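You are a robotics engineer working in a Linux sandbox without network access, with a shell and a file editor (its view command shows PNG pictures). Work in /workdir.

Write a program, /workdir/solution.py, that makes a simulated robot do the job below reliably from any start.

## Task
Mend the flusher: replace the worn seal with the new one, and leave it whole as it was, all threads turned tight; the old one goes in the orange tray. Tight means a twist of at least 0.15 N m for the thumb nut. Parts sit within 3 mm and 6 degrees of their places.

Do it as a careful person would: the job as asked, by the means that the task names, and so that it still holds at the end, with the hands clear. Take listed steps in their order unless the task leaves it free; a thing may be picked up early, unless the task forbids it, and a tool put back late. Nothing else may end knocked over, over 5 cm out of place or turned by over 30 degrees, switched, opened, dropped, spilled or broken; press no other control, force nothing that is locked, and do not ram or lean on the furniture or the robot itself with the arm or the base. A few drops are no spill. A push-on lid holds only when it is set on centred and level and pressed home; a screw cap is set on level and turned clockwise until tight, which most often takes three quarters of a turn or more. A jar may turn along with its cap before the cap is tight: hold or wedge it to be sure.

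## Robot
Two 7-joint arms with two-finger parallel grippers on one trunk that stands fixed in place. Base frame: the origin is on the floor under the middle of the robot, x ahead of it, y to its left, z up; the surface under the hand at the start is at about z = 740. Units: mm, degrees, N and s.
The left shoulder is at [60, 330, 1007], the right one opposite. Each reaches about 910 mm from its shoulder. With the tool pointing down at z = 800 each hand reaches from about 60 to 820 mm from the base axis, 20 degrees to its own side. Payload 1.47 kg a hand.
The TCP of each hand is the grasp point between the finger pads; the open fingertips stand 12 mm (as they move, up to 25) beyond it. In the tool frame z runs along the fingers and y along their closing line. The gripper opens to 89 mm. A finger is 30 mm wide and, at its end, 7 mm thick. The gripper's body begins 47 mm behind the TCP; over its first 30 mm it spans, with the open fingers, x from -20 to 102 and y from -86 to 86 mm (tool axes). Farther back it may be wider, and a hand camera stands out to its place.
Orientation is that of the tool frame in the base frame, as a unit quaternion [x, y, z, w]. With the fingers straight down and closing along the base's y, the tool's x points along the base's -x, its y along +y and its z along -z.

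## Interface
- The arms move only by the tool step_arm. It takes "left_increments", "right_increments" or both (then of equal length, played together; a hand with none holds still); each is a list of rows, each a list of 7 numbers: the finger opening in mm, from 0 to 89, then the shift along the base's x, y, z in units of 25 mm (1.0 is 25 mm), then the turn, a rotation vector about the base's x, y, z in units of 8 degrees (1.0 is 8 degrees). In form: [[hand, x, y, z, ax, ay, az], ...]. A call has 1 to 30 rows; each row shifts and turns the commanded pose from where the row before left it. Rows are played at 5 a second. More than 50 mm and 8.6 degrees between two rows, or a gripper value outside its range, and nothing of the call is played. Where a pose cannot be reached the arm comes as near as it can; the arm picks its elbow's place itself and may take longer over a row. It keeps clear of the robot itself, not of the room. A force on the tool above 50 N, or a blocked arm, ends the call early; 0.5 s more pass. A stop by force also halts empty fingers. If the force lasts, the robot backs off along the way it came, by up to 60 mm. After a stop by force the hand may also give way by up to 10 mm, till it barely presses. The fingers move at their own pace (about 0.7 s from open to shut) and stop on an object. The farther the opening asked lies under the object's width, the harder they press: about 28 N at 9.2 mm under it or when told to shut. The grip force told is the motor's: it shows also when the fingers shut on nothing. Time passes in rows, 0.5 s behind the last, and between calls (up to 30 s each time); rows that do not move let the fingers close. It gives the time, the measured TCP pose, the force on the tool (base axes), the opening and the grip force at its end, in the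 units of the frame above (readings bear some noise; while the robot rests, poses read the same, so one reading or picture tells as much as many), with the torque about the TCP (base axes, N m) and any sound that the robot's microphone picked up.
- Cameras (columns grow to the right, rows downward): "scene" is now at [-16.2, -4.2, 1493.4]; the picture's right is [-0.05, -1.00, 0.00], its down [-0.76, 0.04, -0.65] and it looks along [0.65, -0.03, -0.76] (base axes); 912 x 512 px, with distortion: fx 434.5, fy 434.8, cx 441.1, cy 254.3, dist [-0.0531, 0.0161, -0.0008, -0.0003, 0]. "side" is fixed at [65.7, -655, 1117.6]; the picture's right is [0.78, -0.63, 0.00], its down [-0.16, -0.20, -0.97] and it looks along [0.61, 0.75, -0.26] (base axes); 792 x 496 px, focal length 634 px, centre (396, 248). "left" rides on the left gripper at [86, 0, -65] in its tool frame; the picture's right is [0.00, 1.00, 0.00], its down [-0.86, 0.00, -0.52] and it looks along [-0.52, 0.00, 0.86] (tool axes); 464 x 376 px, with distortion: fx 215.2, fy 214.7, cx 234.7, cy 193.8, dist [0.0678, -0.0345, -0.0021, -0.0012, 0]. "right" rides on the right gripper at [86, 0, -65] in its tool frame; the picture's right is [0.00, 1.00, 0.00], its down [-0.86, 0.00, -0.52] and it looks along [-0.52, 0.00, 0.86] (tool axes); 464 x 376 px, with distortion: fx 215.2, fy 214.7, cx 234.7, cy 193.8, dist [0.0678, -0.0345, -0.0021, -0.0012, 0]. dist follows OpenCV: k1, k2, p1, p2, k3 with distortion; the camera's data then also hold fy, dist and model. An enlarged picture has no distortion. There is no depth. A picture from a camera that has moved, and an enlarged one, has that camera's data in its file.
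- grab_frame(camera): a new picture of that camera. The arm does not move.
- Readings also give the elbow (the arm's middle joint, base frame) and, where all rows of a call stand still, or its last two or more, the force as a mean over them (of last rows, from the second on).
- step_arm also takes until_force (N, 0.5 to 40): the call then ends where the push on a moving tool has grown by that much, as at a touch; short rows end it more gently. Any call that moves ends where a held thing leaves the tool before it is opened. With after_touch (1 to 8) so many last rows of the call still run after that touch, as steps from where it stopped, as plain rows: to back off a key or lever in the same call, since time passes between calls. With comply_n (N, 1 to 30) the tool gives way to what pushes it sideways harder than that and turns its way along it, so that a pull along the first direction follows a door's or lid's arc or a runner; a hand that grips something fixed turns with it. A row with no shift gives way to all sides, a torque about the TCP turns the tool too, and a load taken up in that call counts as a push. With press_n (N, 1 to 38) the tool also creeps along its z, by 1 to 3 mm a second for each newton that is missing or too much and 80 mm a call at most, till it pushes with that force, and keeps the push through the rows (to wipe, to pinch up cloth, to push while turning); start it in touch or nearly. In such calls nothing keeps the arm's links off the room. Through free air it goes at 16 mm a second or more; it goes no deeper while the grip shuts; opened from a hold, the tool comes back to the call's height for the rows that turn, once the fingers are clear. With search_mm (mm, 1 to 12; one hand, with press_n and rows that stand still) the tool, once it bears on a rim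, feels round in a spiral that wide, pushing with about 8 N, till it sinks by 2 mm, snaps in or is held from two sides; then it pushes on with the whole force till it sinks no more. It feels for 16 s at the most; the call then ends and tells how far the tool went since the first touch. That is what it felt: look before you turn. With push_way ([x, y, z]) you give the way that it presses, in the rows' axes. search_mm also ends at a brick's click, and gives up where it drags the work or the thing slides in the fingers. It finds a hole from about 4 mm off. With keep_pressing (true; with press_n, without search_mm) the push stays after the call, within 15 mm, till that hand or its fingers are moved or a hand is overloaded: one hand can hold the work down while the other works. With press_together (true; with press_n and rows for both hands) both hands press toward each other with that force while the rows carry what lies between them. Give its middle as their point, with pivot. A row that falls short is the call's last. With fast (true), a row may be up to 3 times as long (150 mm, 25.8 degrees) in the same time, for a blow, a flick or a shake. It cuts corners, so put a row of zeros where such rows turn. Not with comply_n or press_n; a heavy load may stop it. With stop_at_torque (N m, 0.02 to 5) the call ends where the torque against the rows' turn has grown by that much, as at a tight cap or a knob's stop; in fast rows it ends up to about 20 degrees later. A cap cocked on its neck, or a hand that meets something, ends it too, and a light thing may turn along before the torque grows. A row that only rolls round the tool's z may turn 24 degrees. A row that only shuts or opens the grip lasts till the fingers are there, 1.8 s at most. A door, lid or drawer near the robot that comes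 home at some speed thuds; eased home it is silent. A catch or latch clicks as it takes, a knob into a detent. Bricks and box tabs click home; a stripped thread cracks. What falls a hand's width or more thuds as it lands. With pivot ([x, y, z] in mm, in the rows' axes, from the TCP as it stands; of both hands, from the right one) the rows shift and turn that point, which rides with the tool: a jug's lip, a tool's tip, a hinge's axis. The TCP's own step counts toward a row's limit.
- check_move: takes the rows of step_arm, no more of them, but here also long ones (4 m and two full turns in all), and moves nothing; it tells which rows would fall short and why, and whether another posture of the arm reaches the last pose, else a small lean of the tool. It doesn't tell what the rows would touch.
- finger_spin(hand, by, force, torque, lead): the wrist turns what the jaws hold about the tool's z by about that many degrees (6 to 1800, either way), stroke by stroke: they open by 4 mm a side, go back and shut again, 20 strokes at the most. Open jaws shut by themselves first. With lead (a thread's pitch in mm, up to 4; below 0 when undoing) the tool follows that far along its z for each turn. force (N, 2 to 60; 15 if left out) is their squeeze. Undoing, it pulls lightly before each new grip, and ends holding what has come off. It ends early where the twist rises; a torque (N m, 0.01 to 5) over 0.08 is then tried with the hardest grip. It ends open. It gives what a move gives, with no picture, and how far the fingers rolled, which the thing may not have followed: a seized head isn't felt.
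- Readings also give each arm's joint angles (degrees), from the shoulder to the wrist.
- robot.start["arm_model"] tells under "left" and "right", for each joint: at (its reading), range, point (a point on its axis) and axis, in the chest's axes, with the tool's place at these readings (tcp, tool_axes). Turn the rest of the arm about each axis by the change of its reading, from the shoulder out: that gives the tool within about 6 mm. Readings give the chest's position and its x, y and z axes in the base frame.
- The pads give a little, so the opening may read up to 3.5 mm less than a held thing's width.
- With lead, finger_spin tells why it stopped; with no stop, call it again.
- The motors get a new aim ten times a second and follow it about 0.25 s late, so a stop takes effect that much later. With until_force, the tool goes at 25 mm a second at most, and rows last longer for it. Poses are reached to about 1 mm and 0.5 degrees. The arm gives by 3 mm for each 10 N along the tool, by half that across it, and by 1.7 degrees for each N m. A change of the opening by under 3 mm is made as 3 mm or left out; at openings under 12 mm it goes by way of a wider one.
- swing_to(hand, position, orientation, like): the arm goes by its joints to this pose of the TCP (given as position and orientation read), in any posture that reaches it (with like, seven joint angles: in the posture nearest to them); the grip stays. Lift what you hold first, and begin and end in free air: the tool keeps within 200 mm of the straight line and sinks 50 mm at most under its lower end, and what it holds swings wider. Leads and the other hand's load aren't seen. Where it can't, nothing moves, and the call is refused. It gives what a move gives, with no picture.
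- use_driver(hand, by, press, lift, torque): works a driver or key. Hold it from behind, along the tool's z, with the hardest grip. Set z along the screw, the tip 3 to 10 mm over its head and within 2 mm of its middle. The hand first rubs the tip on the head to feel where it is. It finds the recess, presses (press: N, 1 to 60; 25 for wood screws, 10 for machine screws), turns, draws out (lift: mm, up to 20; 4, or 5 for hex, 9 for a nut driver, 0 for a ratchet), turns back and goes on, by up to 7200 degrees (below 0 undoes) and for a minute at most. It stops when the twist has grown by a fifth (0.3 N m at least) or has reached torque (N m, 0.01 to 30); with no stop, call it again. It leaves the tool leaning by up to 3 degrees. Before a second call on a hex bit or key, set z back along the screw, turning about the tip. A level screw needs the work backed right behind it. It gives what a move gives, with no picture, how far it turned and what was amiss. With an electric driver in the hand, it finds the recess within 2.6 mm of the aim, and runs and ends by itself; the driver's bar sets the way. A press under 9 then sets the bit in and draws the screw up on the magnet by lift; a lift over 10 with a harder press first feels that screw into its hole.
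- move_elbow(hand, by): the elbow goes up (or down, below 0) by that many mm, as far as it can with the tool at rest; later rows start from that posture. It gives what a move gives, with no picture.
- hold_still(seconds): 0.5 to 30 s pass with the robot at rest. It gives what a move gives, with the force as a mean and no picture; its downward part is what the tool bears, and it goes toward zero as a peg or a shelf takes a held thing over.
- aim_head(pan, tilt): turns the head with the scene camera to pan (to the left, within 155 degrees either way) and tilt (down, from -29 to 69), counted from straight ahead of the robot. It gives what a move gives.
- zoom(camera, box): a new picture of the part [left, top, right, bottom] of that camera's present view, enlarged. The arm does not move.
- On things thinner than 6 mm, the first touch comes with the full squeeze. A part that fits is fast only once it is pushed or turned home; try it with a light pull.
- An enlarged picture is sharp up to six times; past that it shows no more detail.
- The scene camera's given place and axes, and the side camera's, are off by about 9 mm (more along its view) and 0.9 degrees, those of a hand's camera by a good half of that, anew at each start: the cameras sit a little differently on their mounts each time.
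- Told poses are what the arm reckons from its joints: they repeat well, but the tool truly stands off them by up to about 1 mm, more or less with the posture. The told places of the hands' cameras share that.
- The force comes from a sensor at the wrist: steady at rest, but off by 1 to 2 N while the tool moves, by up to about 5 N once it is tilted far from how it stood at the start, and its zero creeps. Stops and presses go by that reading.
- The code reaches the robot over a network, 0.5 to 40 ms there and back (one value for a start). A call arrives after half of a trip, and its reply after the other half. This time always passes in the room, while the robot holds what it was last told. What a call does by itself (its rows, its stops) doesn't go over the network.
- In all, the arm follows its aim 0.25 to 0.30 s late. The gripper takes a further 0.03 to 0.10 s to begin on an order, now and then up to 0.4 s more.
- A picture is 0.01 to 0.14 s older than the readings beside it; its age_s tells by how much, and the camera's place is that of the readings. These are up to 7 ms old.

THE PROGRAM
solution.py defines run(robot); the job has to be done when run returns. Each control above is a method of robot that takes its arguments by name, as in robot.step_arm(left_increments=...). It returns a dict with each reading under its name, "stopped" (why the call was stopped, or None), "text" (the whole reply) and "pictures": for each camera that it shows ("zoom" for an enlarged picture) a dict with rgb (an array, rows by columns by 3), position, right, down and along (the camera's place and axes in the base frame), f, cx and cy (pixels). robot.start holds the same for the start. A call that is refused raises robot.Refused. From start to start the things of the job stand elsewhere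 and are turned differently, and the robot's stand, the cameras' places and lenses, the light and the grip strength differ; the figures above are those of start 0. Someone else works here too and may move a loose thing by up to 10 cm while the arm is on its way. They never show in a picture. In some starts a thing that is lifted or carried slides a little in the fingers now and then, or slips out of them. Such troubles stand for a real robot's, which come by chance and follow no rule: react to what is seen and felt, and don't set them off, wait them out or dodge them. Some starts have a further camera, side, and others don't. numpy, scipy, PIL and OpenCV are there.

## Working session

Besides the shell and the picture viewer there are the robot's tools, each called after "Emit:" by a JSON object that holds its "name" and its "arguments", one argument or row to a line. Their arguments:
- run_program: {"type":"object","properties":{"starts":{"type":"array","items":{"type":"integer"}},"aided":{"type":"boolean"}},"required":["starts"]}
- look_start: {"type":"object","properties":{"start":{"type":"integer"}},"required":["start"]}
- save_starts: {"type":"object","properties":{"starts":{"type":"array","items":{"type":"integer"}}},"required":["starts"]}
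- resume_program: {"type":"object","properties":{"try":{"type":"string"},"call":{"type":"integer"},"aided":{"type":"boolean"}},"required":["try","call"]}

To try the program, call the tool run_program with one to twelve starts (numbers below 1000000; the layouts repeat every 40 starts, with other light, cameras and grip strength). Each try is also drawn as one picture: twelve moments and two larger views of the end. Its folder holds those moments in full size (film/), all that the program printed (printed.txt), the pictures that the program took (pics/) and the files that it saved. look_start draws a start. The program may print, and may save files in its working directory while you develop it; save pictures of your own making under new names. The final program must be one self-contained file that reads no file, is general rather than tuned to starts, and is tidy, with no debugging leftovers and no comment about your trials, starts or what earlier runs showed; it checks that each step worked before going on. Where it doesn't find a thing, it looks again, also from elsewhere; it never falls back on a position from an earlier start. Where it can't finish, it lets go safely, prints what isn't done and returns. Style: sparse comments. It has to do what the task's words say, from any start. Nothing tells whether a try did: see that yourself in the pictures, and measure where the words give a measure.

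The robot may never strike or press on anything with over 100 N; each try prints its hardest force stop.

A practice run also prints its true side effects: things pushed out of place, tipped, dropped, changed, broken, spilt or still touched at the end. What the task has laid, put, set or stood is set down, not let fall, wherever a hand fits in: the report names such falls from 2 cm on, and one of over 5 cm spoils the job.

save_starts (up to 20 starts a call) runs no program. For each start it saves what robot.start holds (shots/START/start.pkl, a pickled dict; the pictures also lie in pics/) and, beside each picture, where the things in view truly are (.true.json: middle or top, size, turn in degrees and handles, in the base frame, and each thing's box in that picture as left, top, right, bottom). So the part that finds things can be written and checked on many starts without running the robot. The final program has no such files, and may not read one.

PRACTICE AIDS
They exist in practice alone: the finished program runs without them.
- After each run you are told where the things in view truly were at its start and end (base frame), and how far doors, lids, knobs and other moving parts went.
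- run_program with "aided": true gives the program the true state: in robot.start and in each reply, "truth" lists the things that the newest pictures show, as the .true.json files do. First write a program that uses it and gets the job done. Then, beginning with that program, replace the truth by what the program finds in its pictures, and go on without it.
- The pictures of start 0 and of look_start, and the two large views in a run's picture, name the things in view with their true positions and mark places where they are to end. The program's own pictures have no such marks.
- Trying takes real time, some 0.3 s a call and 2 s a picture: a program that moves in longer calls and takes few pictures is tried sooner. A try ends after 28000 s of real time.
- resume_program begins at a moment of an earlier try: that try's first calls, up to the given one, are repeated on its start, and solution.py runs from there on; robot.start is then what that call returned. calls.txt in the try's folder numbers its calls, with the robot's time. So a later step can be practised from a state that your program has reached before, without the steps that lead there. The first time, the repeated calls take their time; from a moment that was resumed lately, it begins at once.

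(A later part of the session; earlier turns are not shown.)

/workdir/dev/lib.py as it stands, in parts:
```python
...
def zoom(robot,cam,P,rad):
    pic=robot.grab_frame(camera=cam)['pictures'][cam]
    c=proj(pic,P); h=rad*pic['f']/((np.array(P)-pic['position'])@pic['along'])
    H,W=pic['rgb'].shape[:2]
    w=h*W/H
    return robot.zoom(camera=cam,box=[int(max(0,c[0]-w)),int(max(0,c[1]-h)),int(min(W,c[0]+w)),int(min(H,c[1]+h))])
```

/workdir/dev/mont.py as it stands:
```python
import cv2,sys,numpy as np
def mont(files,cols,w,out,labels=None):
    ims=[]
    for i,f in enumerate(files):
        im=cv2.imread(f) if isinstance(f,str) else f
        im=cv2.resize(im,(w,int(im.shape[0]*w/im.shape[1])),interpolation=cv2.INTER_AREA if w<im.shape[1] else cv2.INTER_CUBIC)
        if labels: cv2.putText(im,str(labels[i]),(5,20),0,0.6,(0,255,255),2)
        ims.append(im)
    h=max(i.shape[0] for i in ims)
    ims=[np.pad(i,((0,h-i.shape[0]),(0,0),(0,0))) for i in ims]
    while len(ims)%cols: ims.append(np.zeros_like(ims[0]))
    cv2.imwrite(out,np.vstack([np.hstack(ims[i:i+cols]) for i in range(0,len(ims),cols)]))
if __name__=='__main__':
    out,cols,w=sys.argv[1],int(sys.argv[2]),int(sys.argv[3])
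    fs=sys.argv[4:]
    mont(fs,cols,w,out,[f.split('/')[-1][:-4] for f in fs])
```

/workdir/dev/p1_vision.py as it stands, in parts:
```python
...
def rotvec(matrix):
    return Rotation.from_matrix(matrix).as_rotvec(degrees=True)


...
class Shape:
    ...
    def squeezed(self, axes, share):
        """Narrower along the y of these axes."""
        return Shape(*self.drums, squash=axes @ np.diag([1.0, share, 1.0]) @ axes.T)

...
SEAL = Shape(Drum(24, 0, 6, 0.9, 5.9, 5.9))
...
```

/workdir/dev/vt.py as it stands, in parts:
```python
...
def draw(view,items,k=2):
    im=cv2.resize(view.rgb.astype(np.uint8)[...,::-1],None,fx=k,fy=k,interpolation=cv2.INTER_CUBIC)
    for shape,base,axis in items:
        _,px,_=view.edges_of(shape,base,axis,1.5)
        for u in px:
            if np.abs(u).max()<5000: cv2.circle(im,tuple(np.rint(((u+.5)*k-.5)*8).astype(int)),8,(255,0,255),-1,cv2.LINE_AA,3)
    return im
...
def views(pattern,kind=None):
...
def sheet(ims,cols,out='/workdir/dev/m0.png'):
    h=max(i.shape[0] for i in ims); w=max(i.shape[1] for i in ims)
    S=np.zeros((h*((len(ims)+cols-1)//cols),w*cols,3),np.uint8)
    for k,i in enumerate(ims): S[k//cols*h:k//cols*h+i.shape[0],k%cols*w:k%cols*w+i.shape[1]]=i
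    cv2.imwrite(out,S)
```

```bash
cd /workdir/runs; awk '$1>=290 && $1<=305' 023_start60/trace.txt | sed -e 's/ T\[[^]]*\]//' | cut -c1-230
```

```text
290 597.2 step_arm left n3 g45 d[-80.9 -59.5  20. ] p[616.1, 70.7, 946.0] F[0.5, 0.1, -0.2] w45.7 j[18. 30. 10. 80. -5. 70.  3.] None []
291 602.7 step_arm left n25 g45 d[ -26.9  -20.  -116.3] p[588.8, 50.3, 828.1] F[0.6, 0.2, 0.1] w45.7 j[20. 34. 10. 94. -7. 53.  5.] None []
293 603.6 step_arm left n1 g45 d[0.2 0.2 0. ] p[589.0, 50.5, 828.5] F[0.7, 0.3, 0.0] w45.7 j[20. 34. 10. 94. -7. 53.  5.] None []
294 606.7 step_arm left n13 g45 d[  0.2  -0.1 -61.7] p[589.1, 51.2, 767.0] F[0.5, 0.1, 0.2] w45.7 j[20. 40.  9. 96. -8. 46.  5.] None []
295 607.9 step_arm left n1 g17 d[0. 0. 0.] p[589.2, 50.3, 768.1] F[0.7, 0.1, 0.2] w17.6 j[20. 40.  9. 96. -8. 46.  5.] None []
296 609.6 step_arm left n6 g17 d[ 0.   0.  27.5] p[589.5, 50.9, 795.5] F[0.6, 0.3, -0.2] w17.6 j[20. 37. 10. 95. -8. 49.  5.] None []
297 611.0 step_arm left n4 g89 d[ -0.1  -0.1 141. ] p[588.5, 50.5, 935.8] F[0.3, 0.3, -0.8] w88.6 j[19. 27. 11. 87. -6. 67.  4.] None []
299 613.3 step_arm left n2 g45 d[-60.   -1.4   0. ] p[528.9, 49.6, 936.0] F[0.5, 0.3, -0.2] w44.6 j[ 20.  16.  13. 102.  -4.  62.   3.] None []
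300 618.3 step_arm left n22 g45 d[ -19.9   -0.6 -106.4] p[509.1, 49.1, 830.0] F[0.6, 0.2, 0.0] w44.6 j[ 21.  22.  12. 113.  -7.  46.   5.] None []
302 619.1 step_arm left n1 g45 d[-0.5  0.1  0. ] p[509.2, 48.9, 830.5] F[0.7, 0.1, 0.0] w44.6 j[ 21.  22.  12. 113.  -7.  46.   5.] None []
303 622.3 step_arm left n13 g45 d[ -0.1  -0.1 -62.2] p[508.3, 49.2, 767.5] F[0.7, 0.1, -0.1] w44.6 j[ 22.  29.  11. 114.  -9.  38.   6.] None []
304 623.2 step_arm left n1 g17 d[0. 0. 0.] p[508.5, 49.2, 767.8] F[0.5, 0.3, 0.1] w29.5 j[ 22.  29.  11. 114.  -9.  38.   6.] None []
305 624.4 step_arm left n3 g17 d[ 0.  0. 30.] p[508.8, 48.7, 798.2] F[0.5, 0.2, -0.4] w29.5 j[ 21.  25.  12. 114.  -8.  42.   5.] None []
```

Emit:
{"name": "run_program", "arguments": {
  "starts": [54,62,63,66,67,68,71,72,76,79,50,53],
  "aided": true
}}

```text
start 54: the program ran to its end; ended at 961 s after 441 calls; force stops 0; side effects: none; picture: runs/024_start54/film.png
truly, at the start (base frame, mm): valve seat middle [642.0, 248.0, 813.0], turned -82.0 degrees; new seal middle [676.0, 410.0, 757.0], turned -73.0 degrees; valve cage middle [642.0, 248.0, 816.0], turned -82.0 degrees; thumb nut middle [642.0, 248.0, 864.0], turned -82.0 degrees; rod cap middle [642.0, 248.0, 884.0], turned -82.0 degrees; worn seal middle [642.0, 248.0, 793.0], turned -82.0 degrees; orange tray top [682.0, -179.0, 744.0], turned -122.0 degrees; spares tray middle [676.0, 410.0, 749.0], turned -73.0 degrees; scrap tray middle [682.0, -179.0, 752.0], turned -122.0 degrees
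truly, at the end (base frame, mm): valve seat middle [643.0, 248.0, 813.0], turned -82.0 degrees; new seal middle [643.0, 248.0, 793.0], turned -69.0 degrees; valve cage middle [643.0, 248.0, 816.0], turned -85.0 degrees; thumb nut middle [643.0, 248.0, 864.0], turned -98.0 degrees; rod cap middle [643.0, 248.0, 884.0], turned -82.0 degrees; worn seal middle [684.0, -177.0, 747.0], turned -153.0 degrees; orange tray top [683.0, -179.0, 744.0], turned -122.0 degrees
Trouble: the worn seal has left the hand

start 62: the program ran to its end; ended at 961 s after 449 calls; force stops 0; side effects: none; picture: runs/024_start62/film.png
truly, at the start (base frame, mm): valve seat middle [707.0, 189.0, 813.0], turned -131.0 degrees; new seal middle [716.0, 432.0, 757.0], turned -89.0 degrees; lift tube middle [707.0, 189.0, 823.0], turned -131.0 degrees; valve cage middle [707.0, 189.0, 816.0], turned -131.0 degrees; thumb nut middle [707.0, 189.0, 864.0], turned -131.0 degrees; rod cap middle [707.0, 189.0, 884.0], turned -131.0 degrees; worn seal middle [707.0, 189.0, 793.0], turned -131.0 degrees; orange tray top [710.0, -184.0, 744.0], turned -115.0 degrees
truly, at the end (base frame, mm): valve seat middle [707.0, 188.0, 813.0], turned -131.0 degrees; new seal middle [708.0, 188.0, 793.0], turned -117.0 degrees; lift tube middle [707.0, 188.0, 823.0], turned -129.0 degrees; valve cage middle [708.0, 188.0, 816.0], turned -136.0 degrees; thumb nut middle [707.0, 188.0, 864.0], turned -141.0 degrees; rod cap middle [707.0, 188.0, 884.0], turned -111.0 degrees; worn seal middle [713.0, -181.0, 747.0], turned -151.0 degrees; orange tray top [710.0, -184.0, 744.0], turned -115.0 degrees
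Trouble: the new seal can't be made out in the hand

start 63: the program ran to its end; ended at 944 s after 420 calls; force stops 0; side effects: none; picture: runs/024_start63/film.png
truly, at the start (base frame, mm): valve seat middle [580.0, 224.0, 813.0], turned -106.0 degrees; new seal middle [661.0, 351.0, 757.0], turned -112.0 degrees; valve cage middle [580.0, 224.0, 816.0], turned -106.0 degrees; thumb nut middle [580.0, 224.0, 864.0], turned -106.0 degrees; rod cap middle [580.0, 224.0, 884.0], turned -106.0 degrees; worn seal middle [580.0, 224.0, 793.0], turned -106.0 degrees; orange tray top [697.0, -246.0, 744.0], turned -88.0 degrees
truly, at the end (base frame, mm): valve seat middle [580.0, 224.0, 813.0], turned -110.0 degrees; new seal middle [580.0, 225.0, 793.0], turned -109.0 degrees; valve cage middle [581.0, 224.0, 816.0], turned -119.0 degrees; thumb nut middle [580.0, 224.0, 864.0], turned -106.0 degrees; rod cap middle [580.0, 224.0, 884.0], turned -108.0 degrees; worn seal middle [698.0, -246.0, 747.0], turned -144.0 degrees; orange tray top [697.0, -246.0, 744.0], turned -88.0 degrees

start 66: the program ran to its end; ended at 894 s after 403 calls; force stops 0; side effects: none; picture: runs/024_start66/film.png
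truly, at the start (base frame, mm): valve seat middle [546.0, 95.0, 813.0], turned -148.0 degrees; new seal middle [805.0, 453.0, 757.0], turned -95.0 degrees; valve cage middle [546.0, 95.0, 816.0], turned -148.0 degrees; thumb nut middle [546.0, 95.0, 864.0], turned -148.0 degrees; rod cap middle [546.0, 95.0, 884.0], turned -148.0 degrees; worn seal middle [546.0, 95.0, 793.0], turned -148.0 degrees; orange tray top [728.0, -171.0, 744.0], turned -71.0 degrees; scrap tray middle [728.0, -171.0, 752.0], turned -71.0 degrees
truly, at the end (base frame, mm): valve seat middle [546.0, 95.0, 813.0], turned -149.0 degrees; new seal middle [545.0, 95.0, 793.0], turned -131.0 degrees; valve cage middle [546.0, 95.0, 816.0], turned -147.0 degrees; thumb nut middle [546.0, 95.0, 864.0], turned -150.0 degrees; rod cap middle [546.0, 95.0, 884.0], turned -147.0 degrees; worn seal middle [728.0, -169.0, 747.0], turned -158.0 degrees; orange tray top [727.0, -171.0, 744.0], turned -71.0 degrees

start 67: the program ran to its end; ended at 955 s after 434 calls; force stops 0; side effects: none; picture: runs/024_start67/film.png
truly, at the start (base frame, mm): valve seat middle [676.0, 93.0, 813.0], turned -130.0 degrees; new seal middle [778.0, 331.0, 757.0], turned -97.0 degrees; valve cage middle [676.0, 93.0, 816.0], turned -130.0 degrees; thumb nut middle [676.0, 93.0, 864.0], turned -130.0 degrees; rod cap middle [676.0, 93.0, 884.0], turned -130.0 degrees; worn seal middle [676.0, 93.0, 793.0], turned -130.0 degrees; orange tray top [757.0, -232.0, 744.0], turned -68.0 degrees
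truly, at the end (base frame, mm): valve seat middle [676.0, 93.0, 813.0], turned -131.0 degrees; new seal middle [677.0, 93.0, 793.0], turned -121.0 degrees; valve cage middle [677.0, 93.0, 816.0], turned -127.0 degrees; thumb nut middle [676.0, 93.0, 864.0], turned -136.0 degrees; rod cap middle [676.0, 93.0, 884.0], turned -129.0 degrees; worn seal middle [758.0, -230.0, 747.0], turned -157.0 degrees; orange tray top [758.0, -232.0, 744.0], turned -68.0 degrees

start 68: the program ran to its end; ended at 923 s after 406 calls; force stops 0; side effects: none; picture: runs/024_start68/film.png
truly, at the start (base frame, mm): valve seat middle [648.0, 140.0, 813.0], turned -59.0 degrees; new seal middle [729.0, 420.0, 757.0], turned -101.0 degrees; valve cage middle [648.0, 140.0, 816.0], turned -59.0 degrees; thumb nut middle [648.0, 140.0, 864.0], turned -59.0 degrees; rod cap middle [648.0, 140.0, 884.0], turned -59.0 degrees; worn seal middle [648.0, 140.0, 793.0], turned -59.0 degrees; orange tray top [695.0, -180.0, 744.0], turned -56.0 degrees
truly, at the end (base frame, mm): valve seat middle [647.0, 140.0, 813.0], turned -60.0 degrees; new seal middle [648.0, 140.0, 793.0], turned -127.0 degrees; valve cage middle [648.0, 140.0, 816.0], turned -60.0 degrees; thumb nut middle [647.0, 140.0, 864.0], turned -71.0 degrees; rod cap middle [647.0, 140.0, 884.0], turned -39.0 degrees; worn seal middle [696.0, -177.0, 747.0], turned -77.0 degrees; orange tray top [695.0, -180.0, 744.0], turned -56.0 degrees

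start 71: the program ran to its end; ended at 1005 s after 465 calls; force stops 0; side effects: none; picture: runs/024_start71/film.png
truly, at the start (base frame, mm): valve seat middle [577.0, 234.0, 813.0], turned -132.0 degrees; new seal middle [619.0, 457.0, 757.0], turned -89.0 degrees; valve cage middle [577.0, 234.0, 816.0], turned -132.0 degrees; thumb nut middle [577.0, 234.0, 864.0], turned -132.0 degrees; rod cap middle [577.0, 234.0, 884.0], turned -132.0 degrees; worn seal middle [577.0, 234.0, 793.0], turned -132.0 degrees; orange tray top [636.0, -116.0, 744.0], turned -57.0 degrees; scrap tray middle [636.0, -116.0, 752.0], turned -57.0 degrees; spares tray middle [619.0, 457.0, 749.0], turned -89.0 degrees
truly, at the end (base frame, mm): valve seat middle [576.0, 234.0, 813.0], turned -133.0 degrees; new seal middle [576.0, 233.0, 793.0], turned -93.0 degrees; valve cage middle [577.0, 234.0, 816.0], turned -135.0 degrees; thumb nut middle [576.0, 234.0, 864.0], turned -138.0 degrees; rod cap middle [576.0, 234.0, 884.0], turned -119.0 degrees; worn seal middle [638.0, -113.0, 747.0], turned -155.0 degrees; orange tray top [636.0, -116.0, 744.0], turned -57.0 degrees
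Trouble: the left arm didn't get where it was sent (fell short)
Trouble: the left arm didn't get where it was sent (fell short)
Trouble: the rod cap has left the hand
Trouble: the rod cap has left the hand

start 72: the program ran to its end; ended at 904 s after 394 calls; force stops 0; side effects: none; picture: runs/024_start72/film.png
truly, at the start (base frame, mm): valve seat middle [667.0, 7.0, 813.0], turned -54.0 degrees; new seal middle [635.0, 420.0, 757.0], turned -84.0 degrees; valve cage middle [667.0, 7.0, 816.0], turned -54.0 degrees; thumb nut middle [667.0, 7.0, 864.0], turned -54.0 degrees; rod cap middle [667.0, 7.0, 884.0], turned -54.0 degrees; worn seal middle [667.0, 7.0, 793.0], turned -54.0 degrees; orange tray top [686.0, -172.0, 744.0], turned -82.0 degrees; scrap tray middle [686.0, -172.0, 752.0], turned -82.0 degrees
truly, at the end (base frame, mm): valve seat middle [667.0, 7.0, 813.0], turned -54.0 degrees; new seal middle [667.0, 7.0, 793.0], turned -120.0 degrees; valve cage middle [666.0, 7.0, 816.0], turned -56.0 degrees; thumb nut middle [667.0, 7.0, 864.0], turned -59.0 degrees; rod cap middle [667.0, 7.0, 884.0], turned -56.0 degrees; worn seal middle [685.0, -168.0, 747.0], turned -24.0 degrees; orange tray top [686.0, -173.0, 744.0], turned -82.0 degrees

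start 76: the program ran to its end; ended at 902 s after 404 calls; force stops 0; side effects: none; picture: runs/024_start76/film.png
truly, at the start (base frame, mm): valve seat middle [589.0, 12.0, 813.0], turned -67.0 degrees; new seal middle [634.0, 326.0, 757.0], turned -79.0 degrees; valve cage middle [589.0, 12.0, 816.0], turned -67.0 degrees; thumb nut middle [589.0, 12.0, 864.0], turned -67.0 degrees; rod cap middle [589.0, 12.0, 884.0], turned -67.0 degrees; worn seal middle [589.0, 12.0, 793.0], turned -67.0 degrees; orange tray top [591.0, -229.0, 744.0], turned -69.0 degrees; scrap tray middle [591.0, -229.0, 752.0], turned -69.0 degrees; spares tray middle [634.0, 326.0, 749.0], turned -79.0 degrees
truly, at the end (base frame, mm): valve seat middle [589.0, 12.0, 813.0], turned -68.0 degrees; new seal middle [589.0, 12.0, 793.0], turned -110.0 degrees; valve cage middle [590.0, 12.0, 816.0], turned -65.0 degrees; thumb nut middle [589.0, 12.0, 864.0], turned -73.0 degrees; rod cap middle [589.0, 12.0, 884.0], turned -67.0 degrees; worn seal middle [592.0, -228.0, 747.0], turned -62.0 degrees; orange tray top [591.0, -229.0, 744.0], turned -69.0 degrees

start 79: the program ran to its end; ended at 902 s after 410 calls; force stops 0; side effects: none; picture: runs/024_start79/film.png
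truly, at the start (base frame, mm): valve seat middle [535.0, 81.0, 813.0], turned -83.0 degrees; new seal middle [693.0, 502.0, 757.0], turned -100.0 degrees; valve cage middle [535.0, 81.0, 816.0], turned -83.0 degrees; thumb nut middle [535.0, 81.0, 864.0], turned -83.0 degrees; rod cap middle [535.0, 81.0, 884.0], turned -83.0 degrees; worn seal middle [535.0, 81.0, 793.0], turned -83.0 degrees; orange tray top [665.0, -157.0, 744.0], turned -107.0 degrees
truly, at the end (base frame, mm): valve seat middle [534.0, 81.0, 813.0], turned -83.0 degrees; new seal middle [534.0, 81.0, 793.0], turned -141.0 degrees; valve cage middle [534.0, 81.0, 816.0], turned -83.0 degrees; thumb nut middle [534.0, 81.0, 864.0], turned -82.0 degrees; rod cap middle [534.0, 81.0, 884.0], turned -83.0 degrees; worn seal middle [665.0, -155.0, 747.0], turned -74.0 degrees; orange tray top [665.0, -158.0, 744.0], turned -107.0 degrees

start 50: the program ran to its end; ended at 947 s after 436 calls; force stops 0; side effects: none; picture: runs/024_start50/film.png
truly, at the start (base frame, mm): valve seat middle [699.0, -96.0, 813.0], turned 108.0 degrees; new seal middle [742.0, -518.0, 757.0], turned 88.0 degrees; valve cage middle [699.0, -96.0, 816.0], turned 108.0 degrees; thumb nut middle [699.0, -96.0, 864.0], turned 108.0 degrees; rod cap middle [699.0, -96.0, 884.0], turned 108.0 degrees; worn seal middle [699.0, -96.0, 793.0], turned 108.0 degrees; orange tray top [686.0, 121.0, 744.0], turned 100.0 degrees; flusher leaflet middle [443.0, -158.0, 873.0], turned 93.0 degrees
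truly, at the end (base frame, mm): valve seat middle [699.0, -96.0, 813.0], turned 107.0 degrees; new seal middle [699.0, -97.0, 793.0], turned 121.0 degrees; valve cage middle [698.0, -96.0, 816.0], turned 107.0 degrees; thumb nut middle [699.0, -96.0, 864.0], turned 109.0 degrees; rod cap middle [699.0, -96.0, 884.0], turned 108.0 degrees; worn seal middle [687.0, 124.0, 747.0], turned 107.0 degrees; orange tray top [686.0, 121.0, 744.0], turned 100.0 degrees; flusher leaflet middle [443.0, -158.0, 873.0], turned 93.0 degrees

start 53: the program ran to its end; ended at 975 s after 442 calls; force stops 0; side effects: none; picture: runs/024_start53/film.png
truly, at the start (base frame, mm): valve seat middle [656.0, -115.0, 813.0], turned 146.0 degrees; new seal middle [699.0, -523.0, 757.0], turned 97.0 degrees; valve cage middle [656.0, -115.0, 816.0], turned 146.0 degrees; thumb nut middle [656.0, -115.0, 864.0], turned 146.0 degrees; rod cap middle [656.0, -115.0, 884.0], turned 146.0 degrees; worn seal middle [656.0, -115.0, 793.0], turned 146.0 degrees; orange tray top [653.0, 106.0, 744.0], turned 81.0 degrees; flusher leaflet middle [447.0, -141.0, 873.0], turned 89.0 degrees
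truly, at the end (base frame, mm): valve seat middle [656.0, -116.0, 813.0], turned 145.0 degrees; new seal middle [656.0, -116.0, 793.0], turned -174.0 degrees; valve cage middle [656.0, -116.0, 816.0], turned 145.0 degrees; thumb nut middle [656.0, -116.0, 864.0], turned 140.0 degrees; rod cap middle [656.0, -116.0, 884.0], turned 145.0 degrees; worn seal middle [654.0, 109.0, 747.0], turned 159.0 degrees; orange tray top [653.0, 106.0, 744.0], turned 81.0 degrees
truly, parts that move: green mailer right outer wall turns from 90 (shut) to 0 (open) degrees: -0 at the start, -0 to -0 on the way, -0 at the end; green mailer right inner wall turns from 90 (shut) to 0 (open) degrees: 0 at the start, 0 to 0 on the way, 0 at the end
Trouble: the lift tube has left the hand
```

```bash
cd /workdir/runs; grep -v finger_spin 024_start62/log.txt | grep -B10 -A16 -m1 TROUBLE | cut -c1-220; echo ------; grep -v finger_spin 024_start71/log.txt | grep -B5 -A6 TROUBLE | cut -c1-260
```

```text
[171 458s]   down worn seal 8.2 [ 0.8 -0.3  1.4]
[174 460s]   spot worn seal 8 1 (0.86, (4.0), ([0., 0., 1.]), 'err [ 0.5 -0.1  0. ]')
[175 460s] STEP [] []
[179 474s]   spot new seal 8 1 (0.91, (14.0), ([0., 0., 1.]), 'err [ 0.3 -0.8  0. ]')
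[181 475s]   spot new seal 8 1 (0.88, (14.0), ([0., 0., 1.]), 'err [ 0.2 -0.9  0. ]')
[184 481s]   grip new seal 43.9 [ 0.9 -1.   2.4]
[185 482s] STEP [] ['new seal']
[189 487s]   flusher 4 [0.51, 0.29, 0.21] err [ 0.8 -1. ]
[190 487s]   rod 0.78 [-0.7 -0.6  0. ] err [ 0.1 -1.6]
[191 487s]   hold new seal 0.17 [-0.3  0.8 -0.2] | 0.3 [ 6.3  1.2 -6.3] [-8.  -0.3 -4.6]  true err [ 0.9  1.4 -0.9] tilt 2
[191 487s] TROUBLE the new seal can't be made out in the hand
[191 487s] STEP [] ['new seal']
[195 496s]   hold new seal 0.65 [-0.2  0.4 -0.2] | 0.76 [ 0.6  0.2 -1. ] [-1.   2.1 -0.6]  true err [ 0.4 -0.9 -0.5] tilt 2
[198 500s]   down new seal 7.3 [0.6 0.4 1.1]
[201 502s]   spot new seal 8 1 (0.9, (0.0), ([0., 0., 1.]), 'err [ 1.  -0.6  0. ]')
[201 502s] STEP [] []
[203 503s]   spot new seal 8 1 (0.89, (0.0), ([0., 0., 1.]), 'err [ 1.3 -0.7  0. ]')
[206 510s]   floor 0.1 [ 1.1 -0.1  0.9]
[208 512s]   grip new seal 43.5 [1.  0.2 1. ]
[209 513s] STEP [] ['new seal']
[213 519s]   flusher 4 [0.53, 0.26, 0.25] err [ 0.6 -0.4]
[214 519s]   rod 0.82 [-0.3 -0.7  0. ] err [ 0.3 -1.2]
[215 519s]   hold new seal 0.57 [0.1 1.4 0. ] | 0.6 [ 0.6  1.5 -0.3] [-1.5 -1.8 -0.9]  true err [ 0.3 -0.1  1.3]
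[219 528s]    rubs new seal -9.3 [-1.1 -0.2  0.2]
[221 530s]    rubs new seal -9.3 [-0.5  0.  -0.1]
[223 532s]    rubs new seal -9.1 [ 0.  -0.4  0.3]
[225 534s]    rubs new seal -9.2 [-0.2 -0.2 -0.1]
------
[205 500s]       # move_elbow {'hand': 'left', 'by': 300} | None ['left hand out of reach, approached as far as the arm can: row 1'] [615.3, 156.2, 947.9] 40.0 [  27.   64.  -51.   28. -134.  -88.  168.]
[206 501s]       # step_arm {'until_force': 7} | None ['left hand out of reach, approached as far as the arm can: row 5 (row 5: joint 6 at its end (1 is at the shoulder); short by 5.0 mm and 1.0 degrees)'] [616.0, 151.1, 928.0] 40.0 [  26.   68.  -55.   25. -1
[207 502s]       # move_elbow {'hand': 'left', 'by': 300} | None ['left hand out of reach, approached as far as the arm can: row 1'] [616.0, 150.6, 927.8] 40.0 [  28.   66.  -55.   29. -129.  -88.  167.]
[208 502s]   spot lift tube 8 1 (0.71, (0.0), ([0., 0., 1.]), 'err [-1.1 -1.1  0. ]')
[209 503s]       # step_arm {} | None ['left hand out of reach, approached as far as the arm can: row 1 (row 1: the arm is stretched; short by 12.0 mm and 4.0 degrees)'] [616.0, 150.6, 927.8] 40.0 [  28.   66.  -55.   29. -129.  -88.  167.]
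[209 503s] TROUBLE the left arm didn't get where it was sent (fell short)
[209 503s] STEP ['new seal'] []
[210 505s]       # step_arm {} | None ['left hand out of reach, approached as far as the arm can: row 4 (row 4: joint 6, 7 at its end (1 is at the shoulder); short by 10.0 mm and 1.0 degrees)'] [569.7, 197.7, 1054.7] 40.0 [  22.   48.  -30.   33. -157.  -95.  
[210 505s] TROUBLE the left arm didn't get where it was sent (fell short)
[210 505s] STEP ['new seal'] []
[212 512s]       # swing_to {'hand': 'left'} | None [] [330.4, 450.0, 1132.6] 40.0 [-41. -34.  11. 120.   6.  94.  -7.]
[217 530s]   spot lift tube 8 1 (0.68, (0.0), ([0., 0., 1.]), 'err [-0.7 -1.7  0. ]')
[220 536s]   grip lift tube 23.5 [ 0.5 -0.3 -0.9]
[221 537s] STEP ['new seal'] ['lift tube']
[224 540s]   flusher 4 [0.76, 0.34, 0.3] err [-0.4 -0.8]
--
[396 895s]   level thumb nut 0.59 0.59 [ 0.1 -0.1  0.2] home
[396 895s] STEP ['thumb nut'] []
[399 902s]   spot rod cap 8 1 (0.56, (0.0), ([0., 0., 1.]), 'err [-0.2 -0.6 -0.5]')
[402 907s]   grip rod cap 22.0 [ 0.7 -0.5 -1.3]
[403 908s]       # step_arm {} | stopped in row 3 (left hand): the held thing left the tool; the commanded pose is now the measured one [] [550.0, 91.5, 797.3] 10.0 [ 16.  27.  11. 110.  -8.  43.   5.]
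[403 908s] TROUBLE the rod cap has left the hand
[403 908s] STEP ['thumb nut'] []
[405 910s]   spot rod cap 150 1 0.0
[405 910s]   spot rod cap 150 25 (0.55, (0.0), ([ 0.9, -0.3,  0. ]), 'err [-0.1 -1.4  0.1] tilt 89')
[405 910s] STEP ['thumb nut'] []
[407 923s]       # move_elbow {'hand': 'left', 'by': 300} | None ['left hand out of reach, approached as far as the arm can: row 1'] [560.8, 86.3, 830.9] 38.5 [ 55.  32. -28. 143.  -0. -46.  18.]
[408 923s]   spot rod cap 8 2 (0.61, (0.0), ([ 0.9, -0.4,  0. ]), 'err [-0.9 -1.1  0.2] tilt 89')
--
[434 959s] STEP ['thumb nut'] []
[436 961s]   spot rod cap 8 1 (0.65, (0.0), ([0., 0., 1.]), 'err [-0.7 -0.6 -0.5]')
[439 966s]   grip rod cap 22.0 [ 1.1 -0.5 -1.2]
[440 968s] STEP ['thumb nut'] ['rod cap']
[441 969s]       # step_arm {} | stopped in row 4 (left hand): the held thing left the tool; the commanded pose is now the measured one [] [439.1, 43.6, 887.6] 10.0 [ 27.   7.  11. 123.  -2.  51.   1.]
[441 969s] TROUBLE the rod cap has left the hand
[441 969s] STEP ['thumb nut'] []
[443 971s]   spot rod cap 150 1 (0.69, (0.0), ([0., 0., 1.]), 'err [-0.4 -1.2 -0.5]')
[443 971s] STEP ['thumb nut'] []
[445 976s]   spot rod cap 8 2 (0.67, (0.0), ([0., 0., 1.]), 'err [-0.5 -1.4 -0.5]')
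[448 982s]   grip rod cap 21.5 [ 0.9 -0.5 -1.2]
[449 983s] STEP ['thumb nut'] ['rod cap']
```

```bash
cd /workdir/runs; awk '$1>=180 && $1<=212' 024_start71/trace.txt | sed -e 's/ F\[[^]]*\] T\[[^]]*\]//' | cut -c1-170; cat ../dev/vt.py; grep -E '^\[2(1[5-9]|2[0-9]|3[0-9]) ' 024_start62/log.txt | cut -c1-160
```

```text
180 464.1 move_elbow left n1 g0 d[0 0 0] p[612.8, 456.7, 837.3] w64.8 j[ -13.   30.  -17.  108. -114.  -29.   92.] None ['left hand out of reach, approached as far as the
182 465.8 step_arm left n1 g64 d[-0.2 -0.3  0. ] p[612.9, 455.6, 837.4] w64.8 j[ -12.   30.  -18.  107. -116.  -30.   93.] None []
183 468.9 step_arm left n13 g64 d[ -0.1   0.2 -62.3] p[612.2, 455.7, 774.9] w65.2 j[ -28.   35.    0.  113. -100.  -19.   70.] None []
184 470.5 step_arm left n1 g36 d[0. 0. 0.] p[612.1, 455.9, 774.9] w44.0 j[ -28.   35.    0.  113. -100.  -19.   70.] None []
185 471.7 step_arm left n3 g36 d[ 0.  0. 30.] p[612.6, 455.8, 805.4] w44.0 j[ -20.   32.   -9.  110. -109.  -24.   83.] None []
186 473.1 step_arm left n4 g36 d[ 0.  0. 90.] p[612.1, 456.1, 894.6] w44.0 j[  -5.   27.  -26.  101. -126.  -36.  107.] None []
187 474.0 move_elbow left n1 g0 d[0 0 0] p[612.1, 455.9, 894.6] w44.0 j[  -5.   27.  -26.  102. -126.  -36.  107.] None ['left hand out of reach, approached as far as the
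188 475.7 step_arm left n5 g36 d[ -37.2 -107.6   24.3] p[575.7, 348.2, 919.7] w44.0 j[  15.   14.  -31.  113. -137.  -29.  125.] None []
189 477.4 step_arm left n5 g36 d[ -37.9 -107.9   -0.2] p[537.0, 239.7, 919.7] w44.0 j[  47.    7.  -41.  119. -162.  -23.  162.] None []
193 478.9 step_arm left n2 g36 d[32.2 -6.   5.9] p[569.5, 233.8, 925.0] w44.0 j[  46.   15.  -45.  111. -148.  -27.  150.] None []
194 480.2 step_arm left n4 g36 d[ -0.1   0.1 -16. ] p[569.6, 234.0, 908.8] w44.0 j[  43.   16.  -43.  113. -145.  -25.  146.] None []
195 482.4 step_arm left n6 g36 d[ 0.  0. -7.] p[569.8, 234.8, 904.2] w44.0 j[  42.   16.  -42.  114. -144.  -24.  145.] stopped in row 6 (left hand): the force on the too
196 483.4 step_arm left n2 g36 d[ 0.   0.  -2.2] p[569.7, 235.1, 902.2] w44.0 j[  42.   16.  -42.  114. -144.  -24.  144.] None []
197 487.6 step_arm left n18 g36 d[  0.   0. -87.] p[569.8, 234.8, 816.4] w44.0 j[   4.   20.   -2.  122. -129.   -7.  122.] None []
198 489.5 step_arm left n9 g36 d[  0.   0. -10.] p[569.5, 234.4, 811.2] w44.0 j[   1.   20.    1.  122. -130.   -6.  122.] stopped in row 7 (left hand): the force on the 
199 490.5 step_arm left n1 g64 d[0. 0. 0.] p[569.5, 234.4, 811.1] w64.0 j[   1.   20.    1.  122. -130.   -6.  122.] None []
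200 495.7 step_arm left n23 g64 d[  0.    0.  114.8] p[570.3, 234.4, 926.3] w64.0 j[  51.   16.  -52.  112. -143.  -28.  145.] None []
201 496.5 step_arm left n1 g64 d[1.3 0.2 1.6] p[570.7, 234.3, 927.9] w64.0 j[  51.   16.  -52.  112. -143.  -28.  145.] None []
204 498.5 step_arm left n4 g40 d[ 45.  -78.6  20. ] p[615.5, 157.1, 948.9] w40.0 j[  27.   64.  -51.   28. -134.  -88.  168.] None []
205 499.5 move_elbow left n1 g0 d[0 0 0] p[615.3, 156.2, 947.9] w40.0 j[  27.   64.  -51.   28. -134.  -88.  168.] None ['left hand out of reach, approached as far as the
206 501.1 step_arm left n21 g40 d[ 15.3 -26.5 -97.7] p[616.0, 151.1, 928.0] w40.0 j[  26.   68.  -55.   25. -129.  -90.  168.] None ['left hand out of reach, approached a
207 502.0 move_elbow left n1 g0 d[0 0 0] p[616.0, 150.6, 927.8] w40.0 j[  28.   66.  -55.   29. -129.  -88.  167.] None ['left hand out of reach, approached as far as the
209 503.0 step_arm left n2 g40 d[ 13.9 -20.7   0. ] p[616.0, 150.6, 927.8] w40.0 j[  28.   66.  -55.   29. -129.  -88.  167.] None ['left hand out of reach, approached as
210 504.8 step_arm left n6 g40 d[-71.5  74.8 204.2] p[569.7, 197.7, 1054.7] w40.0 j[  22.   48.  -30.   33. -157.  -95.  175.] None ['left hand out of reach, approached a
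211 507.2 step_arm left n9 g40 d[-239.7  252.2   77.3] p[330.4, 449.7, 1131.5] w40.0 j[  64.   24. -115.   97. -158.  -94.  152.] None []
212 512.5 swing_to left n1 g0 d[0 0 0] p[330.4, 450.0, 1132.6] w40.0 j[-41. -34.  11. 120.   6.  94.  -7.] None []
import json,cv2,numpy as np,sys
sys.path.insert(0,'/workdir/dev')
from mont import mont
np.set_printoptions(precision=2,suppress=True,linewidth=200)
def load(path):
    p=json.load(open(path+'.json')); p['rgb']=cv2.imread(path+'.png')[...,::-1]; return p
def draw(view,items,k=2):
    im=cv2.resize(view.rgb.astype(np.uint8)[...,::-1],None,fx=k,fy=k,interpolation=cv2.INTER_CUBIC)
    for shape,base,axis in items:
        _,px,_=view.edges_of(shape,base,axis,1.5)
        for u in px:
            if np.abs(u).max()<5000: cv2.circle(im,tuple(np.rint(((u+.5)*k-.5)*8).astype(int)),8,(255,0,255),-1,cv2.LINE_AA,3)
    return im
import pickle,glob
def views(pattern,kind=None):
    from p1_vision import View,Shape,Drum
    for f in sorted(glob.glob(pattern)):
        with open(f,'rb') as fh:
            while True:
                try: d=pickle.load(fh)
                except EOFError: break
                if kind and d['kind']!=kind: continue
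                v=View(dict(rgb=d['rgb'],position=d['eye'],right=d['axes'][:,0],down=d['axes'][:,1],along=d['axes'][:,2],f=d['f'][0],fy=d['f'][1],cx=d['c'][0]+.5,cy=d['c'][1]+.5,dist=d['dist']),None,d['fingers'])
                if d['load']: v.load=(Shape(*[Drum(*x) for x in d['load'][0]]),*d['load'][1:])
                d['file']=f.split('/')[-2]
                yield v,d
def sheet(ims,cols,out='/workdir/dev/m0.png'):
    h=max(i.shape[0] for i in ims); w=max(i.shape[1] for i in ims)
    S=np.zeros((h*((len(ims)+cols-1)//cols),w*cols,3),np.uint8)
    for k,i in enumerate(ims): S[k//cols*h:k//cols*h+i.shape[0],k%cols*w:k%cols*w+i.shape[1]]=i
    cv2.imwrite(out,S)
[215 519s]   hold new seal 0.57 [0.1 1.4 0. ] | 0.6 [ 0.6  1.5 -0.3] [-1.5 -1.8 -0.9]  true err [ 0.3 -0.1  1.3]
[219 528s]    rubs new seal -9.3 [-1.1 -0.2  0.2]
[221 530s]    rubs new seal -9.3 [-0.5  0.  -0.1]
[223 532s]    rubs new seal -9.1 [ 0.  -0.4  0.3]
[225 534s]    rubs new seal -9.2 [-0.2 -0.2 -0.1]
[227 537s]    rubs new seal -8.7 [-2.4  0.5  0. ]
[228 537s]    on new seal 13.0 [ 1.6 -0.2  0.1]
[230 543s] STEP ['new seal'] []
[232 544s]   flusher 4 [0.85, 0.33, 0.32] err [ 0.6 -0.2]
[233 544s]   rod 0.79 [-0.3 -0.7  0. ] err [ 0.4 -0.9]
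[233 544s]   level new seal 0.83 0.83 [ 0.8  0.3 -0. ] home
[233 544s] STEP ['new seal'] []
[236 555s]   spot lift tube 8 1 (0.7, (0.0), ([0., 0., 1.]), 'err [ 0.9 -0.7  0. ]')
[239 560s]   grip lift tube 23.5 [0.3 0.2 0.4]
```

```bash
cd /workdir/dev; python3 - <<'E'
from vt import *
from p1_vision import *
ims=[]
for v,d in views('../runs/024_start62/views.pkl','hold'):
    if d['name']=='new seal':
        place,axes,w=d['fingers']
        print(d['n'],w,(d['base']-place)@axes)
        ims.append(draw(v,[],1)); ims.append(draw(v,[(SEAL.squeezed(axes,(w+.7)/48),d['base'],d['axis'])],1))
sheet(ims,2)
E
```

```text
191 43.5 [-7.91  0.   20.51]
195 43.5 [-7.91 -0.   20.51]
215 43.2 [-15.79   0.    23.92]
```

View /workdir/dev/m0.png

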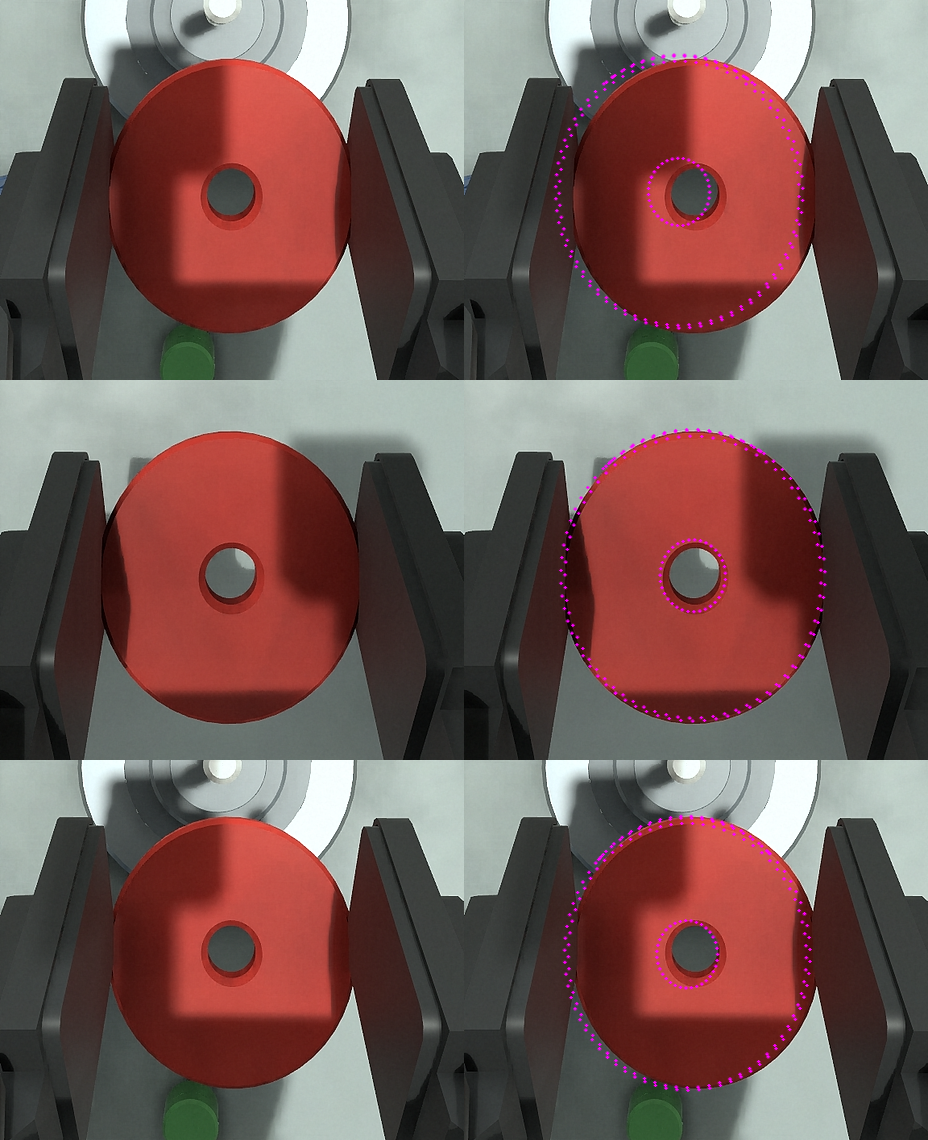

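```bash
cd /workdir/runs; awk '$1>=184 && $1<=194' 024_start62/trace.txt | sed -e 's/ F\[[^]]*\] T\[[^]]*\]//' | cut -c1-170; awk '$1>=209 && $1<=217' 024_start62/trace.txt | sed -e 's/ F\[[^]]*\] T\[[^]]*\]//' | cut -c1-170; ls 024_start62/pics | sed -n '1,3p'; cd 024_start62/pics; for f in $(ls *.json | grep -v true | grep -E '^(0)?(189|190|191)'); do echo $f; cat $f; echo; done; ls | wc -l; ls | tail -n 5
```

```text
184 481.0 step_arm left n1 g36 d[0. 0. 0.] p[711.2, 430.5, 775.4] w43.9 j[ -9.  39.   0. 112.  -1.  -6.   0.] None []
185 482.1 step_arm left n3 g36 d[ 0.  0. 30.] p[711.2, 430.3, 804.3] w43.9 j[ -9.  35.   0. 113.  -1.  -2.   0.] None []
186 483.5 step_arm left n4 g36 d[ 0.  0. 90.] p[710.7, 430.9, 894.4] w43.9 j[-10.  24.   1. 113.  -0.   9.   0.] None []
187 485.1 step_arm left n5 g36 d[ -20.8 -117.1   24.6] p[690.1, 314.1, 918.5] w43.5 j[ -2.  17.   3. 119.  -3.  10.   2.] None []
188 486.6 step_arm left n5 g36 d[ -20.9 -117.2    0.2] p[669.4, 198.2, 918.5] w43.5 j[  6.  16.   6. 121.  -6.   9.   5.] None []
192 489.0 step_arm left n7 g36 d[-141.4 -112.2    0. ] p[527.6, 84.9, 918.9] w43.5 j[  8.   0.  20. 142.   8.   4.  -9.] None []
193 491.1 step_arm left n7 g36 d[-141.3 -112.   -32.2] p[386.5, -26.4, 887.4] w43.5 j[ 20.  -3.  31. 151.  18.  -3. -14.] None []
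194 495.5 step_arm left n19 g36 d[  0.    0.  -90.2] p[386.5, -27.1, 797.8] w43.5 j[ 55.  16. -10. 151. -10. -21.   9.] None []
209 513.4 step_arm left n3 g36 d[ 0.  0. 30.] p[391.6, -28.6, 798.3] w43.5 j[ 54.  16.  -9. 150.  -9. -20.   8.] None []
210 514.9 step_arm left n4 g36 d[ 0.  0. 90.] p[394.2, -27.2, 888.9] w43.5 j[ 53.  -2.  -6. 150.  -4.  -2.   3.] None []
211 517.1 step_arm left n7 g36 d[138.5 110.4  37.8] p[530.4, 82.4, 927.2] w43.2 j[ 46.  -0. -18. 140.   6.   6.  -8.] None []
212 519.0 step_arm left n7 g36 d[143.2 112.4  -0.5] p[674.3, 195.4, 926.0] w43.2 j[ 30.  17. -17. 119.  18.  12. -14.] None []
216 520.3 step_arm left n2 g36 d[33.5 -5.6  6.2] p[707.3, 189.2, 931.8] w43.2 j[ 28.  22. -16. 110.  18.  15. -14.] None []
217 521.8 step_arm left n4 g36 d[ -0.    0.  -15.8] p[707.2, 189.2, 916.0] w43.2 j[ 27.  23. -15. 111.  19.  13. -15.] None []
000_left.json
000_left.png
000_right.json
172
485_zoom.png
486_zoom.json
486_zoom.png
495_zoom.json
495_zoom.png
```

```bash
cd /workdir/dev; python3 - <<'E'
from vt import *
from p1_vision import *
import collections
for run in ('024_start62','024_start71','024_start53'):
    R=[]
    for v,d in views(f'../runs/{run}/views.pkl'):
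        place,axes,w=d['fingers']
        R.append((d['n'],d['kind'],(v.eye-place)@axes,rotvec(axes.T@v.axes)))
    med=np.median([r[2] for r in R],0); medr=np.median([r[3] for r in R],0)
    print(run,med,medr)
    for r in R:
        if np.linalg.norm(r[2]-med)>0.8 or np.linalg.norm(r[3]-medr)>0.5: print('  ',r[0],r[1],r[2]-med,r[3]-medr)
E
cat ../runs/024_start62/pics/486_zoom.json; grep -n "def zoom\|zoom" ../runs/024_start62/calls.txt | head -n 2
```

```text
024_start62 [ 83.34  -1.69 -61.53] [-24.43 -24.99  87.92]
   136 rod [-0.04 -0.03  0.93] [ 0.01 -0.12 -0.06]
   190 rod [-0.18  1.68 -0.19] [-0.    0.04  0.15]
   191 hold [-0.18  2.19 -0.18] [0.03 0.01 0.17]
   215 hold [-0.5   0.9   0.06] [0.11 0.02 0.12]
   245 rod [-0.48  0.11  2.  ] [-0.06 -0.03 -0.02]
   246 hold [-0.09  0.53  1.5 ] [-0.01 -0.    0.  ]
024_start71 [ 93.23  -0.8  -71.54] [-24.19 -24.44  87.86]
   116 rod [-0.43 -0.09 -1.04] [0.06 0.08 0.03]
   191 rod [ 0.08 -1.11  0.42] [ 0.01 -0.11  0.04]
   192 hold [ 0.11 -0.91  0.44] [-0.01 -0.1   0.07]
   226 hold [ 0.3   0.38 -0.68] [0.04 0.01 0.08]
024_start53 [ 83.11   4.6  -64.1 ] [-24.46 -24.19  87.37]
   101 rod [-0.83 -1.71  0.94] [ 0.06 -0.17 -0.22]
   140 rod [-0.41 -0.99  0.53] [ 0.05 -0.08 -0.14]
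   173 rod [ 5.36 -1.44  0.31] [-0.33 -0.06  0.85]
   173 level [ 5.3  -1.56  0.27] [-0.33 -0.06  0.85]
   185 hold [ 5.4  -1.78  0.47] [-0.37 -0.13  0.79]
   191 part [ 5.17 -1.75  0.13] [-0.23 -0.06  0.85]
   212 rod [-0.62  0.26 -0.52] [0.06 0.15 0.14]
   213 hold [-0.68  0.16 -0.44] [0.07 0.15 0.15]
{"position": [755.0, 175.9, 1004.5], "right": [-0.2169, -0.9762, -0.0061], "down": [-0.9126, 0.2005, 0.3562], "along": [-0.3466, 0.0828, -0.9344], "f": 982.7, "cx": 194.1, "cy": -49.4, "age_s": 0.024}9:9 14.7 s zoom
11:11 21.5 s zoom
```

```bash
cd /workdir; cp solution.py /tmp/sol_keep.py; cat > solution.py <<'E'
def run(robot):
    r = robot.step_arm(left_increments=[[80, 1.6, 0.5, 0, 0, 0, 0]] * 2)
    print(r["left_position"], r["left_orientation"], r["time_s"])
    for _ in range(2):
        r = robot.zoom(camera="left", box=[100, 100, 300, 260])
        print(sorted(r), r.get("left_position"), r.get("time_s"), r.get("stopped"))
    r = robot.grab_frame(camera="left")
    print(sorted(r), r.get("left_position"), r.get("time_s"))
E
```

```text
(no output)
```

Emit:
{"name": "run_program", "arguments": {
  "starts": [0],
  "aided": true
}}

```text
start 0: the program ran to its end; ended at 2 s after 4 calls; force stops 0; side effects: none; picture: runs/025_start0/film.png
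truly, at the start (base frame, mm): valve seat middle [621.0, 203.0, 813.0], turned -110.0 degrees; new seal middle [638.0, 368.0, 757.0], turned -81.0 degrees; valve cage middle [621.0, 203.0, 816.0], turned -110.0 degrees; thumb nut middle [621.0, 203.0, 864.0], turned -110.0 degrees; rod cap middle [621.0, 203.0, 884.0], turned -110.0 degrees; worn seal middle [621.0, 203.0, 793.0], turned -110.0 degrees; orange tray top [595.0, -285.0, 744.0], turned -90.0 degrees; spares tray middle [638.0, 368.0, 749.0], turned -81.0 degrees
truly, at the end (base frame, mm): valve seat middle [621.0, 203.0, 813.0], turned -110.0 degrees; new seal middle [638.0, 368.0, 757.0], turned -81.0 degrees; valve cage middle [621.0, 203.0, 816.0], turned -110.0 degrees; thumb nut middle [621.0, 203.0, 864.0], turned -110.0 degrees; rod cap middle [621.0, 203.0, 884.0], turned -110.0 degrees; worn seal middle [621.0, 203.0, 793.0], turned -110.0 degrees; orange tray top [595.0, -285.0, 744.0], turned -90.0 degrees; spares tray middle [638.0, 368.0, 749.0], turned -81.0 degrees
[559.1, 374.1, 1059.7] [0.001, 1.0, 0.001, -0.003] 1.9
['2.36 times; it has an f, cx and cy of its own', 'pictures', 'stopped', 'text', 'truth'] None None None
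['2.36 times; it has an f, cx and cy of its own', 'pictures', 'stopped', 'text', 'truth'] None None None
['pictures', 'stopped', 'taken', 'text', 'truth'] None None
```

```bash
cd /workdir; cp /tmp/sol_keep.py solution.py
```

```text
(no output)
```

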